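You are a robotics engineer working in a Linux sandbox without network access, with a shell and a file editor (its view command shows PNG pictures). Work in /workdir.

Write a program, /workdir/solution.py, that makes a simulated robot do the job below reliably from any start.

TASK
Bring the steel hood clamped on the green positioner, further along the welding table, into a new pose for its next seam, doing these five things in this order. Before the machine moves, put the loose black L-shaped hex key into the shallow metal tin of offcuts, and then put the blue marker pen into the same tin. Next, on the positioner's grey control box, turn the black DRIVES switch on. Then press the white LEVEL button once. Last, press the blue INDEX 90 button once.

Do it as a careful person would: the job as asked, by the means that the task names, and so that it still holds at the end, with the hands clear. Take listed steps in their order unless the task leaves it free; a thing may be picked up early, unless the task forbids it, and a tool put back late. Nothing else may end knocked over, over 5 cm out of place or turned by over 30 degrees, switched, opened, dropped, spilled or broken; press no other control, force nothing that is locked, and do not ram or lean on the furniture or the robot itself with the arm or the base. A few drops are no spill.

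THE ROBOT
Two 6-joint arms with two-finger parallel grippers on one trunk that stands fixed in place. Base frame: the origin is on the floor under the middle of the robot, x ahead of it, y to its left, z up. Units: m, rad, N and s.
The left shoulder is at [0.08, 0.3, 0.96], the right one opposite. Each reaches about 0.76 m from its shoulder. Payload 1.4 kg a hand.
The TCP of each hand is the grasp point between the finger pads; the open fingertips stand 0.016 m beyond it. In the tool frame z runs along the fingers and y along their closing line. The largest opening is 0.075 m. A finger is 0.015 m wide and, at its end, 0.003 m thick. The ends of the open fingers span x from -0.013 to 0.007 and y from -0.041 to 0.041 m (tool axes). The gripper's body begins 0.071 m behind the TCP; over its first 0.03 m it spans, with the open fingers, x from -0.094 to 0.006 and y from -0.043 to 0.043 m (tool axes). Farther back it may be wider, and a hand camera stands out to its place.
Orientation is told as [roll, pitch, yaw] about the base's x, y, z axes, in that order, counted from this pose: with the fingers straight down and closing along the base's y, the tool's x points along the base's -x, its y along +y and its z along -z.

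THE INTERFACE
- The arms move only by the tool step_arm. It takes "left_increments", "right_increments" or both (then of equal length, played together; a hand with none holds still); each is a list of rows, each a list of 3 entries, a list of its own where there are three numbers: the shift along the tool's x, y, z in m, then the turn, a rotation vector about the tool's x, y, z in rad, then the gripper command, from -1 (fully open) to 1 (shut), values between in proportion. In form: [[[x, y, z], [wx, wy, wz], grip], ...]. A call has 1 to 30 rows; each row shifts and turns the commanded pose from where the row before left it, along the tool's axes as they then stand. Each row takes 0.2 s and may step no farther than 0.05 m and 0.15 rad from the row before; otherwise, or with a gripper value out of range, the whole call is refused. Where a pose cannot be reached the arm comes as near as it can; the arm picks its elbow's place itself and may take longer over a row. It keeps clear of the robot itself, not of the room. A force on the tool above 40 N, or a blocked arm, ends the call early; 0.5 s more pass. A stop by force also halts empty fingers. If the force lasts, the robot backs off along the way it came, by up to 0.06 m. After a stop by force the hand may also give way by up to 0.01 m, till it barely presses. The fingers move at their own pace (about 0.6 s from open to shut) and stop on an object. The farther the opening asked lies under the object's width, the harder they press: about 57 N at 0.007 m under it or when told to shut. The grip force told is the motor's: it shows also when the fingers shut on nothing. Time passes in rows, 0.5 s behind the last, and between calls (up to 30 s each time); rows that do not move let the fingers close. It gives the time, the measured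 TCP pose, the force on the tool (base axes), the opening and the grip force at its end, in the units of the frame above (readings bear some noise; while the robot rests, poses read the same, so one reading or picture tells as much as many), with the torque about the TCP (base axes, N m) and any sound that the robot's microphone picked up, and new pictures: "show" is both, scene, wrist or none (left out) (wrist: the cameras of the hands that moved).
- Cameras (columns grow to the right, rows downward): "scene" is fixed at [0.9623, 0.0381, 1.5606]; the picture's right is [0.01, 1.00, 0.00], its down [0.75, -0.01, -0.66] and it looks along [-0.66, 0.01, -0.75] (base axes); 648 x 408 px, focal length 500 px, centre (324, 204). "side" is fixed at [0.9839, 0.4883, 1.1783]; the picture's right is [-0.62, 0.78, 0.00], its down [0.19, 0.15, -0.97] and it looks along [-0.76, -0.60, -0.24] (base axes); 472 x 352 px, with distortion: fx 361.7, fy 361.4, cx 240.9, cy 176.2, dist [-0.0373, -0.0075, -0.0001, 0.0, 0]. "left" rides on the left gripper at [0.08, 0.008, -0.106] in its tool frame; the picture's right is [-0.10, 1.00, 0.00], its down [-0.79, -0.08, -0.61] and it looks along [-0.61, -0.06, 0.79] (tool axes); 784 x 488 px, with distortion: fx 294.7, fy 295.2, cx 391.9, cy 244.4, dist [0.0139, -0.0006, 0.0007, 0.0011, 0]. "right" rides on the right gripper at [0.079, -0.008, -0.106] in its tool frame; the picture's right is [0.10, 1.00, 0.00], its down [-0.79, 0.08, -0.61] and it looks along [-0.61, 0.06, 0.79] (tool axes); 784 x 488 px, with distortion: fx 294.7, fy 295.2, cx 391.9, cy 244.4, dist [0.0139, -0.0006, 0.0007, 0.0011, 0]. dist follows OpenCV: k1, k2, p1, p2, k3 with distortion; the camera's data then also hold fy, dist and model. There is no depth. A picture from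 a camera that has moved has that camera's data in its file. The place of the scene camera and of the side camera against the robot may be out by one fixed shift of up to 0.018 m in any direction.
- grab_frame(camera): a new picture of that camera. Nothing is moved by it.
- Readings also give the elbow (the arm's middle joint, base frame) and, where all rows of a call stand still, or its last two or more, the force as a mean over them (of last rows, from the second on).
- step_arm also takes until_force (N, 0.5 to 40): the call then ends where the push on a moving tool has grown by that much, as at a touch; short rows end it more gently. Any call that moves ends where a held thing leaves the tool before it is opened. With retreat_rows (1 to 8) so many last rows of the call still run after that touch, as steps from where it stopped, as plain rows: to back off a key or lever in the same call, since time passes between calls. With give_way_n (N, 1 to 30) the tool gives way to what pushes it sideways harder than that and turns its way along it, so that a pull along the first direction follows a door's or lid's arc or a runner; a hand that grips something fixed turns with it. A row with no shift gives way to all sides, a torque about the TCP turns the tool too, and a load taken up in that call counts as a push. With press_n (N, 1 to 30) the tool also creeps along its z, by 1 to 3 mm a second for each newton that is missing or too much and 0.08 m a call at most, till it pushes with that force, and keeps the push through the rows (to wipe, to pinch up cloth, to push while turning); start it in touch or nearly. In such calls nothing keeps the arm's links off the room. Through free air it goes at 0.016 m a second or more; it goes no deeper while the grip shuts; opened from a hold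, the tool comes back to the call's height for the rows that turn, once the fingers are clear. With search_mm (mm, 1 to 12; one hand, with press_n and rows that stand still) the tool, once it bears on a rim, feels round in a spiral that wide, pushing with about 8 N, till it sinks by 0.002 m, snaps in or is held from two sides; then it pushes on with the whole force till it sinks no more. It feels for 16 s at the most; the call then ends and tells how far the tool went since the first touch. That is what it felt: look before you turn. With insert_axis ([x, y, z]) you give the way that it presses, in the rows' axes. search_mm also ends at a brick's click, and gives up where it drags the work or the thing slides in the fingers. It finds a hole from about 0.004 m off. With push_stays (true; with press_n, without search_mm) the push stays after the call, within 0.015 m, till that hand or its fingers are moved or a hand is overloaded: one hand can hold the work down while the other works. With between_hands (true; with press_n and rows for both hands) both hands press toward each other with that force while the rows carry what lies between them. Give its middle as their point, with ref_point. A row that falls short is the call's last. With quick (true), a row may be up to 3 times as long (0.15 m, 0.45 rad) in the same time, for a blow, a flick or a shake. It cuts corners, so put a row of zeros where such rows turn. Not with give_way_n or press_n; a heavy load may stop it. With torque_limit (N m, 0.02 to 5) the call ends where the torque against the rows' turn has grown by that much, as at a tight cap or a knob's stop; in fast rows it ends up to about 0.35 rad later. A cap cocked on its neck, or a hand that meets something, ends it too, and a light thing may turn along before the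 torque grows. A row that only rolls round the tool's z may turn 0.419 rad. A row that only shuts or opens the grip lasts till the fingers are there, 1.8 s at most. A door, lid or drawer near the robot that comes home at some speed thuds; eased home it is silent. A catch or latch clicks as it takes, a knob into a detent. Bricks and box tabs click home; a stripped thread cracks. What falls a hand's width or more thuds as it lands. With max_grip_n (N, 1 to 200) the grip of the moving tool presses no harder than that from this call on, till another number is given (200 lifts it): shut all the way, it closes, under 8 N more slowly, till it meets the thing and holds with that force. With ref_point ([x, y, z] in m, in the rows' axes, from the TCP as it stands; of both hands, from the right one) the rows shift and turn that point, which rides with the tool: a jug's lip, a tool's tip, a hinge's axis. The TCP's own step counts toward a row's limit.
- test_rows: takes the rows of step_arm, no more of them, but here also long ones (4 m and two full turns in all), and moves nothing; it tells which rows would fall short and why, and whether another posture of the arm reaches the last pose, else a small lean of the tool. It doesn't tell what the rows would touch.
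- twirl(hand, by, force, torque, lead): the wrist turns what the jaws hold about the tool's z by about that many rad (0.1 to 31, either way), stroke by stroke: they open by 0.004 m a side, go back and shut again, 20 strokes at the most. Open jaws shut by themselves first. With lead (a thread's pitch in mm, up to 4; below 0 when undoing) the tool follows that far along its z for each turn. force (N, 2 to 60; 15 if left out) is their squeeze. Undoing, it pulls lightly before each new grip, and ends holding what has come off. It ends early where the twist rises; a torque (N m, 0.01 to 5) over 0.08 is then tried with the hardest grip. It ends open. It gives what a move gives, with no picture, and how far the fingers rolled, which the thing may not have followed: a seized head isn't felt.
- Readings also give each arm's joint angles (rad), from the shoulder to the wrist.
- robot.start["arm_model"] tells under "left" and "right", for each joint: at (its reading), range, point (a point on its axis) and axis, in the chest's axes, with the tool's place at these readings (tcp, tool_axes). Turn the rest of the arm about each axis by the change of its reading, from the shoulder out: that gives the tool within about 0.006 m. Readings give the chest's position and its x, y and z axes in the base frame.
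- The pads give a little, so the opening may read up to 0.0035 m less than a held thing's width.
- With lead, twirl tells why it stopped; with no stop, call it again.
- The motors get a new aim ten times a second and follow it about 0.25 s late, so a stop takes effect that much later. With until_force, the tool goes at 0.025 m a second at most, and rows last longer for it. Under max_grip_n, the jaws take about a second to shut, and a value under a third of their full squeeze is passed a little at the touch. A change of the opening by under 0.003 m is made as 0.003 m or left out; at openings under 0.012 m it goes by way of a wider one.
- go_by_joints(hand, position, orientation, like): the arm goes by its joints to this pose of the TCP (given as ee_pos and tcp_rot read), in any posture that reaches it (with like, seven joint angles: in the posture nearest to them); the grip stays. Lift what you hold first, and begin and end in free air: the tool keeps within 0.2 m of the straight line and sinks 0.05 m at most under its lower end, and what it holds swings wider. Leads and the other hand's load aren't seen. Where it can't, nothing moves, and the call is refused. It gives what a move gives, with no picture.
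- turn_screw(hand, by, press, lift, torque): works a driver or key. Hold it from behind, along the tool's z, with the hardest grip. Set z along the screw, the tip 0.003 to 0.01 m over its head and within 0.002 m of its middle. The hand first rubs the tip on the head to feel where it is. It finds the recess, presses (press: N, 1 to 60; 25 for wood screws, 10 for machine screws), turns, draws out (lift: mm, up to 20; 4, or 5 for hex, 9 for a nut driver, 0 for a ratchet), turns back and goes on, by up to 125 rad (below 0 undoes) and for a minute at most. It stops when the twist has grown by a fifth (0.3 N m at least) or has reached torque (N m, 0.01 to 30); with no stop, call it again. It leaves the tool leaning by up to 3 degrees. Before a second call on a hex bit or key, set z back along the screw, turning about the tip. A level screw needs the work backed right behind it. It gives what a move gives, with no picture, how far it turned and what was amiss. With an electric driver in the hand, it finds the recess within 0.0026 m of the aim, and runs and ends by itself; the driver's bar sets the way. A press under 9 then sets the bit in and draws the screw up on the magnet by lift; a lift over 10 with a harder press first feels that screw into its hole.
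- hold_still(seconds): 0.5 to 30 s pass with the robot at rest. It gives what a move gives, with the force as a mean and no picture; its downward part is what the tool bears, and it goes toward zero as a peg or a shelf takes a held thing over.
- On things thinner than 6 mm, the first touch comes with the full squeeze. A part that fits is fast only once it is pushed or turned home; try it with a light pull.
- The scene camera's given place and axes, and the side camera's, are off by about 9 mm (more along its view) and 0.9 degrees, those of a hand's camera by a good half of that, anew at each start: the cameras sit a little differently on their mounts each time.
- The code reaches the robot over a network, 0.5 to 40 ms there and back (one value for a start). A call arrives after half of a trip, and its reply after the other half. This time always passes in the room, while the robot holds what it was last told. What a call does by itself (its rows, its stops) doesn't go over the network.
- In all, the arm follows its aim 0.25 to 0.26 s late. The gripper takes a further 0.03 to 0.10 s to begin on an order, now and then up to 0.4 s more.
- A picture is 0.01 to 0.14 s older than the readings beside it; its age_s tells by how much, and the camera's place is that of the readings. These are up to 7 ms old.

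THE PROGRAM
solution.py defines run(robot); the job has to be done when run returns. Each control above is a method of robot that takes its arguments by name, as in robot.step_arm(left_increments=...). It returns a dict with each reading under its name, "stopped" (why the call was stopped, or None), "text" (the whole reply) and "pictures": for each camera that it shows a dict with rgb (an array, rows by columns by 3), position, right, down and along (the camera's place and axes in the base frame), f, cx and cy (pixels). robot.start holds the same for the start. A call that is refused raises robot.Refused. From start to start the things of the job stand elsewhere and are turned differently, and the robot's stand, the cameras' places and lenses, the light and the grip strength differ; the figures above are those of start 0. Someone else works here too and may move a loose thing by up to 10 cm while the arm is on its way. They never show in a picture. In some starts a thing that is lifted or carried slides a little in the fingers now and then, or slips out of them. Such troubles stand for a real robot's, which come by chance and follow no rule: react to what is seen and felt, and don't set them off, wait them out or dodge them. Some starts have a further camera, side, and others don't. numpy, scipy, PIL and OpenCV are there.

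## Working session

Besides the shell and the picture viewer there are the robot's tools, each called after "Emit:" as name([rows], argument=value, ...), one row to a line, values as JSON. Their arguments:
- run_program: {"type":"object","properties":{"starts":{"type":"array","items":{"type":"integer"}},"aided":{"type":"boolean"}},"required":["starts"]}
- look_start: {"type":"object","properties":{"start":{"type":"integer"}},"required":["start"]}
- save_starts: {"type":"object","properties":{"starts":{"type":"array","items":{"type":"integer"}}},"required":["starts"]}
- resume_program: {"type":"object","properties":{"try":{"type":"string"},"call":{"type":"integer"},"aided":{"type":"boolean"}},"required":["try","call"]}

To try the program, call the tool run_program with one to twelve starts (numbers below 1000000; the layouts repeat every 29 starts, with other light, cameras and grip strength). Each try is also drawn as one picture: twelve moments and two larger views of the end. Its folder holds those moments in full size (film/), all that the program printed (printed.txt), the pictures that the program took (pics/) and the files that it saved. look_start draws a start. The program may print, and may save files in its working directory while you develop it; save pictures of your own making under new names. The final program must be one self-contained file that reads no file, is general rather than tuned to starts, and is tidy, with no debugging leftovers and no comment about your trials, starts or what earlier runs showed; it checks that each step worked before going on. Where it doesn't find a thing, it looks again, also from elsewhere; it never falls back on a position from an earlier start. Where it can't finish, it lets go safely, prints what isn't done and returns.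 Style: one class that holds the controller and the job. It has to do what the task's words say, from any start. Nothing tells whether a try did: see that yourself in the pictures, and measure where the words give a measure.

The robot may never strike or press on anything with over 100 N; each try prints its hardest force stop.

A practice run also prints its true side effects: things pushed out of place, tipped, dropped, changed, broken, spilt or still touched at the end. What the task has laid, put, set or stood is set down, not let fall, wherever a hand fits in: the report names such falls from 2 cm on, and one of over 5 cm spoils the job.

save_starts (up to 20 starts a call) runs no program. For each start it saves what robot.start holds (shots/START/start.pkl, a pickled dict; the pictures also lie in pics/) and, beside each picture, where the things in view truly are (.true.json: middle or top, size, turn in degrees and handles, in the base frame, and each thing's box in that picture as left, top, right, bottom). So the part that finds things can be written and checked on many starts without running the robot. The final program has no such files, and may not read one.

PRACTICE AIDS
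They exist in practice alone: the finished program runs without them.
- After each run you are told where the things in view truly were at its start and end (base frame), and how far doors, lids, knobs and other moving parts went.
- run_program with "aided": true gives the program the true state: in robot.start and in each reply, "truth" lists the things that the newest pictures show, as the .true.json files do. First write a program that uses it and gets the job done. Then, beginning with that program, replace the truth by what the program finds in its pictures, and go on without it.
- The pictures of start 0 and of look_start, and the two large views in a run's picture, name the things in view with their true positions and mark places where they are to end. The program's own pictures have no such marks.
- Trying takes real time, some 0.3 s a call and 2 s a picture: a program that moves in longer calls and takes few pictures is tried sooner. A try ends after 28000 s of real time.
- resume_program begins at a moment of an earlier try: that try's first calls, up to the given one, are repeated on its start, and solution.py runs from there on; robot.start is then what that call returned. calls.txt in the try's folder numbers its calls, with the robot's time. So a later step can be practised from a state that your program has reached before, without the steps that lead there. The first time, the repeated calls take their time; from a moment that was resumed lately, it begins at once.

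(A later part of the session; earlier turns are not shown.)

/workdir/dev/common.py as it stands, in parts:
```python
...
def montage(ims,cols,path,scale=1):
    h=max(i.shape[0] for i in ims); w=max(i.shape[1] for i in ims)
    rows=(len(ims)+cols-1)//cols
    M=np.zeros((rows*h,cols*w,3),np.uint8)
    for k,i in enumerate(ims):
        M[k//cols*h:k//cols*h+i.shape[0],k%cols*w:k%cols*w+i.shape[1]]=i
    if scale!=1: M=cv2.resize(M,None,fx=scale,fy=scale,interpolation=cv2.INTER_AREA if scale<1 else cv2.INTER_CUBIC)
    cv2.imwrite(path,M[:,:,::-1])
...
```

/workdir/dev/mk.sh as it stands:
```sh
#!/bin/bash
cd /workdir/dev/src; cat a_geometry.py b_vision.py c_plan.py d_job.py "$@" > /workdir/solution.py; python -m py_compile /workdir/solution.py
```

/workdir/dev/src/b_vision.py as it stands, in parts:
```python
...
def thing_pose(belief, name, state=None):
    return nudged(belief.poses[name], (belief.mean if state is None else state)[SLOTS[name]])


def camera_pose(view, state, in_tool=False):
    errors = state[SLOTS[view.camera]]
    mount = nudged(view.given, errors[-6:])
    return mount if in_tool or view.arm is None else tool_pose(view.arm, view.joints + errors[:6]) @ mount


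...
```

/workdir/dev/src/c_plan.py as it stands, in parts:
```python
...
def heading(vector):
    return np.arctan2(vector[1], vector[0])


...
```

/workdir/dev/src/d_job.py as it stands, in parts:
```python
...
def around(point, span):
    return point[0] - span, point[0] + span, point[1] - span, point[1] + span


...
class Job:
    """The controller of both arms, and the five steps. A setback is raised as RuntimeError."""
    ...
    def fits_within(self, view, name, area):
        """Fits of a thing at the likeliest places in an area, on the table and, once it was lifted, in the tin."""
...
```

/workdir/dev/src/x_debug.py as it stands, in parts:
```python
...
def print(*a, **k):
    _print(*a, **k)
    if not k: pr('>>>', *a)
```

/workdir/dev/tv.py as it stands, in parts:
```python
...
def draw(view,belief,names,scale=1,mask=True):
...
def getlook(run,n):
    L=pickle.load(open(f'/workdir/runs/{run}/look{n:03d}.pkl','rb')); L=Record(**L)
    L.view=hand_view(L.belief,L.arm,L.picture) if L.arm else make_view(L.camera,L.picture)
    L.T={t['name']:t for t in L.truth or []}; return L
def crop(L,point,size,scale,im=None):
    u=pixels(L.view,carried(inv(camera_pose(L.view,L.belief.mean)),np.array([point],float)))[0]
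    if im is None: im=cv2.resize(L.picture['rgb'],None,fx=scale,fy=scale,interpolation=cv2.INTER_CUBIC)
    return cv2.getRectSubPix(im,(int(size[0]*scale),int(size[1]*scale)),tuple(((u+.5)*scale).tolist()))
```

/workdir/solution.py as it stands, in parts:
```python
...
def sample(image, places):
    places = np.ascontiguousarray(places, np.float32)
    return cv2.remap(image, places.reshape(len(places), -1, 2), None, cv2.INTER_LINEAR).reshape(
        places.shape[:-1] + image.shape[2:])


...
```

View /workdir/dev/z.png

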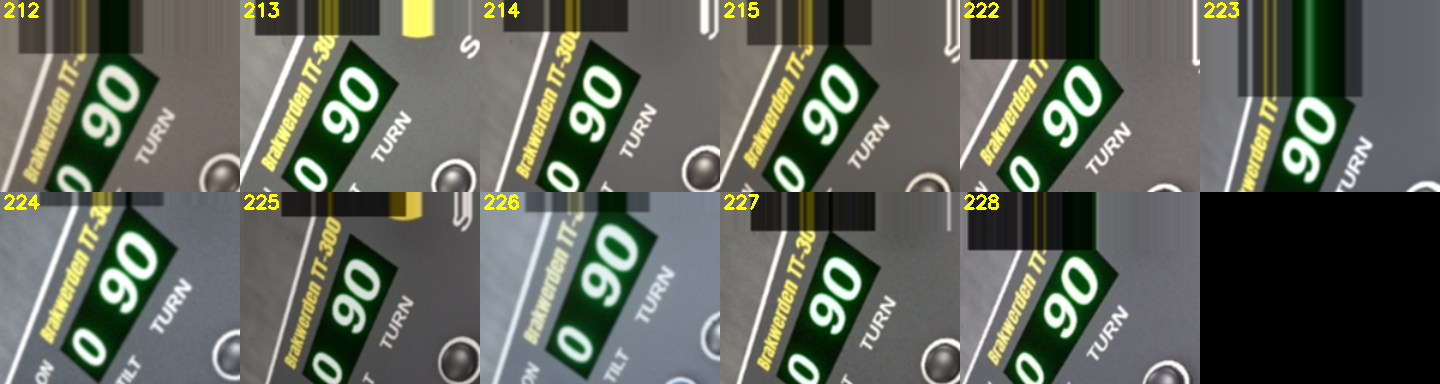

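```bash
cd /workdir/dev; grep -h "key n" ../runs/027_start2{12,23,26}/trace.txt | cut -c1-120; cat > t27.py <<'E'
from tv import *
ims=[]
for run,n,p,yaw in [('027_start212',9,[.455,-.179,.8025],-134),('027_start223',9,[.554,-.169,.8025],-154),('027_start223',11,[.554,-.169,.8025],-154),('027_start226',9,[.315,-.19,.8025],14)]:
    L=getlook(run,n); job=Job.__new__(Job); job.belief=L.belief; job.lifted=set(); job.arms={}
    fits=list(job.fits_within(L.view,'key',around(p,.14))); b,f=max(fits,key=lambda t:t[1].match); print(run,n,f,[round(x[1].match,2) for x in fits])
    L.belief=b; s=4 if n==9 else 2; sz=(560/s,400/s)
    c=thing_pose(b,'key')[:3,3]
    ims.append(crop(L,c,sz,s)); ims.append(crop(L,c,sz,s,draw(L.view,b,['key'],s)))
montage([ims[i] for i in (0,2,4,6,1,3,5,7)],4,'z.png',.7)
E
python t27.py
```

```text
   ok L9 key n5 seen 1.00 match 0.63 strain 0.4 [ 450.1 -172.7  802.4] [  -0.    0. -133.] None 0.5s
   ok L10 key n1 seen 1.00 match 0.88 strain 1.1 [ 451.7 -170.6  802.5] [  -0.    0. -133.] None 0.0s
   ok L11 key n1 seen 1.00 match 0.87 strain 0.8 [ 450.6 -171.3  802.5] [   0.    0. -133.] None 0.0s
   ok L15 key n1 seen 1.00 match 0.94 strain 1.1 [368.3  23.2 809.8] [   3.    4. -136.] None 0.0s
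   ok L9 key n5 seen 1.00 match 0.65 strain 0.2 [ 558.3 -169.3  802.5] [  -0.    0. -155.] None 0.5s
   ok L10 key n15 seen 0.72 match 0.60 strain 1.0 [ 559.4 -168.1  802.5] [   0.    0. -155.] None 0.2s
   ok L11 key n15 seen 1.00 match 0.58 strain 0.3 [ 559.  -168.   802.5] [   0.    0. -155.] None 0.2s
   ok L15 key n1 seen 1.00 match 0.98 strain 0.9 [458.9  -3.6 811.3] [   2.    1. -154.] None 0.0s
   NO L9 key n5 seen 1.00 match 0.58 strain 0.8 [0. 0. 0.] [0. 0. 0.] None 0.5s
   NO L10 key n5 seen 1.00 match 0.16 strain 0.4 [0. 0. 0.] [0. 0. 0.] None 0.5s
   NO L12 key n5 seen 1.00 match 0.45 strain 0.8 [0. 0. 0.] [0. 0. 0.] None 0.5s
   ok L13 key n1 seen 1.00 match 0.87 strain 0.4 [ 315.7 -186.2  802.5] [ 0. -0. 14.] None 0.4s
   ok L14 key n1 seen 1.00 match 0.81 strain 0.8 [ 321.6 -186.1  802.3] [-0. -0. 14.] None 0.0s
   ok L15 key n1 seen 0.82 match 0.84 strain 0.3 [ 321.7 -186.5  802.4] [-0.  0. 14.] None 0.0s
   ok L19 key n1 seen 1.00 match 0.81 strain 1.1 [491.9  28.2 815.9] [ -3.  -0. -14.] None 0.0s
027_start212 9 namespace(seen=np.float64(1.0), match=np.float64(0.6256266956716174), strain=np.float64(0.39919529869781645)) [np.float64(0.63), np.float64(0.18), np.float64(0.2), np.float64(0.18), np.float64(0.18)]
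027_start223 9 namespace(seen=np.float64(1.0), match=np.float64(0.4006601375612346), strain=np.float64(0.5759874491374933)) [np.float64(0.4), np.float64(0.23), np.float64(0.18), np.float64(0.2), np.float64(0.19)]
027_start223 11 namespace(seen=np.float64(1.0), match=np.float64(0.5696069639401906), strain=np.float64(0.285728982924378)) [np.float64(0.57), np.float64(0.07), np.float64(0.13), np.float64(0.15), np.float64(0.21)]
027_start226 9 namespace(seen=np.float64(1.0), match=np.float64(0.5789488412232863), strain=np.float64(0.853319721553046)) [np.float64(0.58), np.float64(0.23), np.float64(0.19), np.float64(0.16), np.float64(0.16)]
```

View /workdir/dev/z.png

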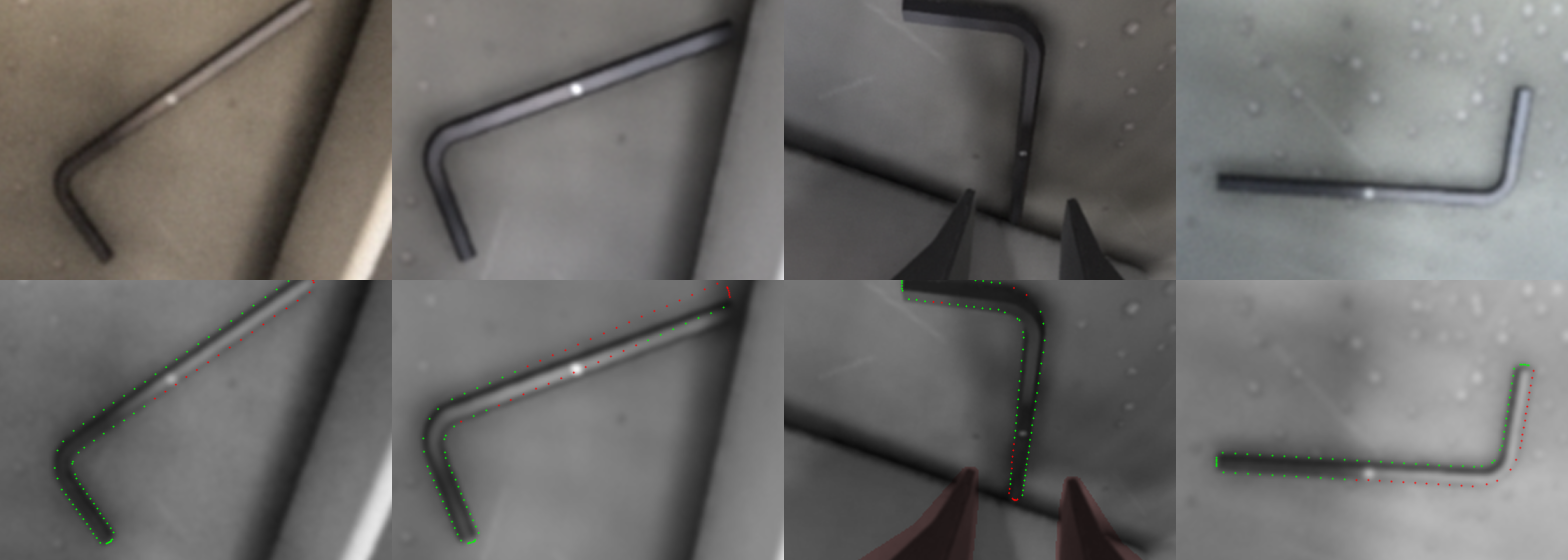

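```bash
cd /workdir/dev; cat > t28.py <<'E'
from tv import *
import re,sys
from multiprocessing import Pool
def one(d):
    run=d.split('/')[-1]; out=[]
    for f in sorted(glob.glob(d+'/look*.pkl')):
        n=int(f[-7:-4]); L=getlook(run,n)
        if not L.arm or n<7 or n>27 or L.arm.load or 'tin' not in L.belief.poses or not L.T: continue
        if n%2 and n>12: continue
        job=Job.__new__(Job); job.belief=L.belief; job.lifted={'key'}; job.arms={}
        k=L.T.get('hex key'); C=camera_pose(L.view,L.belief.mean); p=C[:3,3]+C[:3,2]*(0.8-C[2,3])/min(C[2,2],-.3)
        for b,ft in job.fits_within(L.view,'key',around(np.clip(p[:2],[.3,-.3],[.6,.3]),.2)):
            w=ft.match*min(ft.seen/.7,1)**2; P=thing_pose(b,'key')
            dist=norm(P[:2,3]-k['centre'][:2]) if k else 1
            yaw=abs((np.degrees(heading(P[:3,0]))-k['yaw']+180)%360-180) if k else 180
            if w>.35 and ft.strain<5: out.append((run,n,round(w,2),round(dist,3),round(yaw),P[:3,3].round(3).tolist()))
    return out
if __name__=='__main__':
    R=sum(Pool(2).map(one,sorted(glob.glob('/workdir/runs/02[01]*')+glob.glob('/workdir/runs/019*'))),[])
    F=sorted([r for r in R if r[3]>.02 or r[4]>12],key=lambda r:-r[2]); print(len(R),len(F))
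    for r in F[:14]: print(r)
E
time OMP_NUM_THREADS=1 python t28.py
```

```text
159 82
('020_start21', 20, np.float64(0.76), np.float64(0.025), 3, [0.35, 0.047, 0.846])
('021_start24', 11, np.float64(0.54), np.float64(0.292), 82, [0.478, -0.036, 0.832])
('019_start13', 26, np.float64(0.53), np.float64(0.027), 2, [0.405, 0.008, 0.833])
('020_start19', 18, np.float64(0.52), np.float64(0.04), 176, [0.309, 0.178, 0.823])
('020_start16', 11, np.float64(0.51), np.float64(0.155), 39, [0.358, -0.398, 0.802])
('021_start27', 7, np.float64(0.51), np.float64(0.054), 91, [0.511, -0.294, 0.802])
('021_start24', 10, np.float64(0.5), np.float64(0.211), 43, [0.52, -0.292, 0.802])
('021_start25', 7, np.float64(0.5), np.float64(0.191), 105, [0.445, 0.037, 0.838])
('020_start22', 10, np.float64(0.49), np.float64(0.176), 141, [0.504, -0.074, 0.845])
('019_start14', 26, np.float64(0.48), np.float64(0.069), 118, [0.396, 0.125, 0.812])
('020_start19', 18, np.float64(0.48), np.float64(0.009), 177, [0.296, 0.15, 0.823])
('020_start22', 11, np.float64(0.48), np.float64(0.17), 141, [0.5, -0.079, 0.84])
('019_start11', 18, np.float64(0.47), np.float64(0.053), 120, [0.438, 0.032, 0.813])
('019_start14', 26, np.float64(0.47), np.float64(0.057), 117, [0.406, 0.105, 0.828])
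real	2m3.406s
user	3m56.361s
sys	0m2.822s
```

```bash
cd /workdir; dev/mk.sh; diff dev/solution_026.py solution.py; grep -c "open(\|pickle\|truth" solution.py; python -c "
import random; random.seed(7); s=random.sample(range(1000,999999),12); print(s,[x%29 for x in s])"; md5sum solution.py
```

```text
1044,1045c1044,1045
<     def press(self, button, digits):
<         """Presses a button unless it has clicked already; true once its digits on the display have changed."""
---
>     def press(self, button):
>         """Presses a button unless it has clicked already; true once the angles on the display have changed."""
1053c1053
<         if not alike(shown[:, digits], button.shown[:, digits], 0.85):
---
>         if not alike(shown, button.shown, 0.8):
1111,1112c1111,1112
<                  ('press LEVEL', lambda: self.press(level, np.s_[48:]), 6),
<                  ('press INDEX 90', lambda: self.press(index, np.s_[:48]), 6)]
---
>                  ('press LEVEL', lambda: self.press(level), 6),
>                  ('press INDEX 90', lambda: self.press(index), 6)]
0
[340563, 994908, 159176, 415002, 683554, 51631, 76954, 862168, 562913, 99702, 384452, 612097] [16, 5, 24, 12, 24, 11, 17, 27, 23, 0, 28, 23]
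6b63db40b9ab4e83b302602b2e7efa0a  solution.py
```

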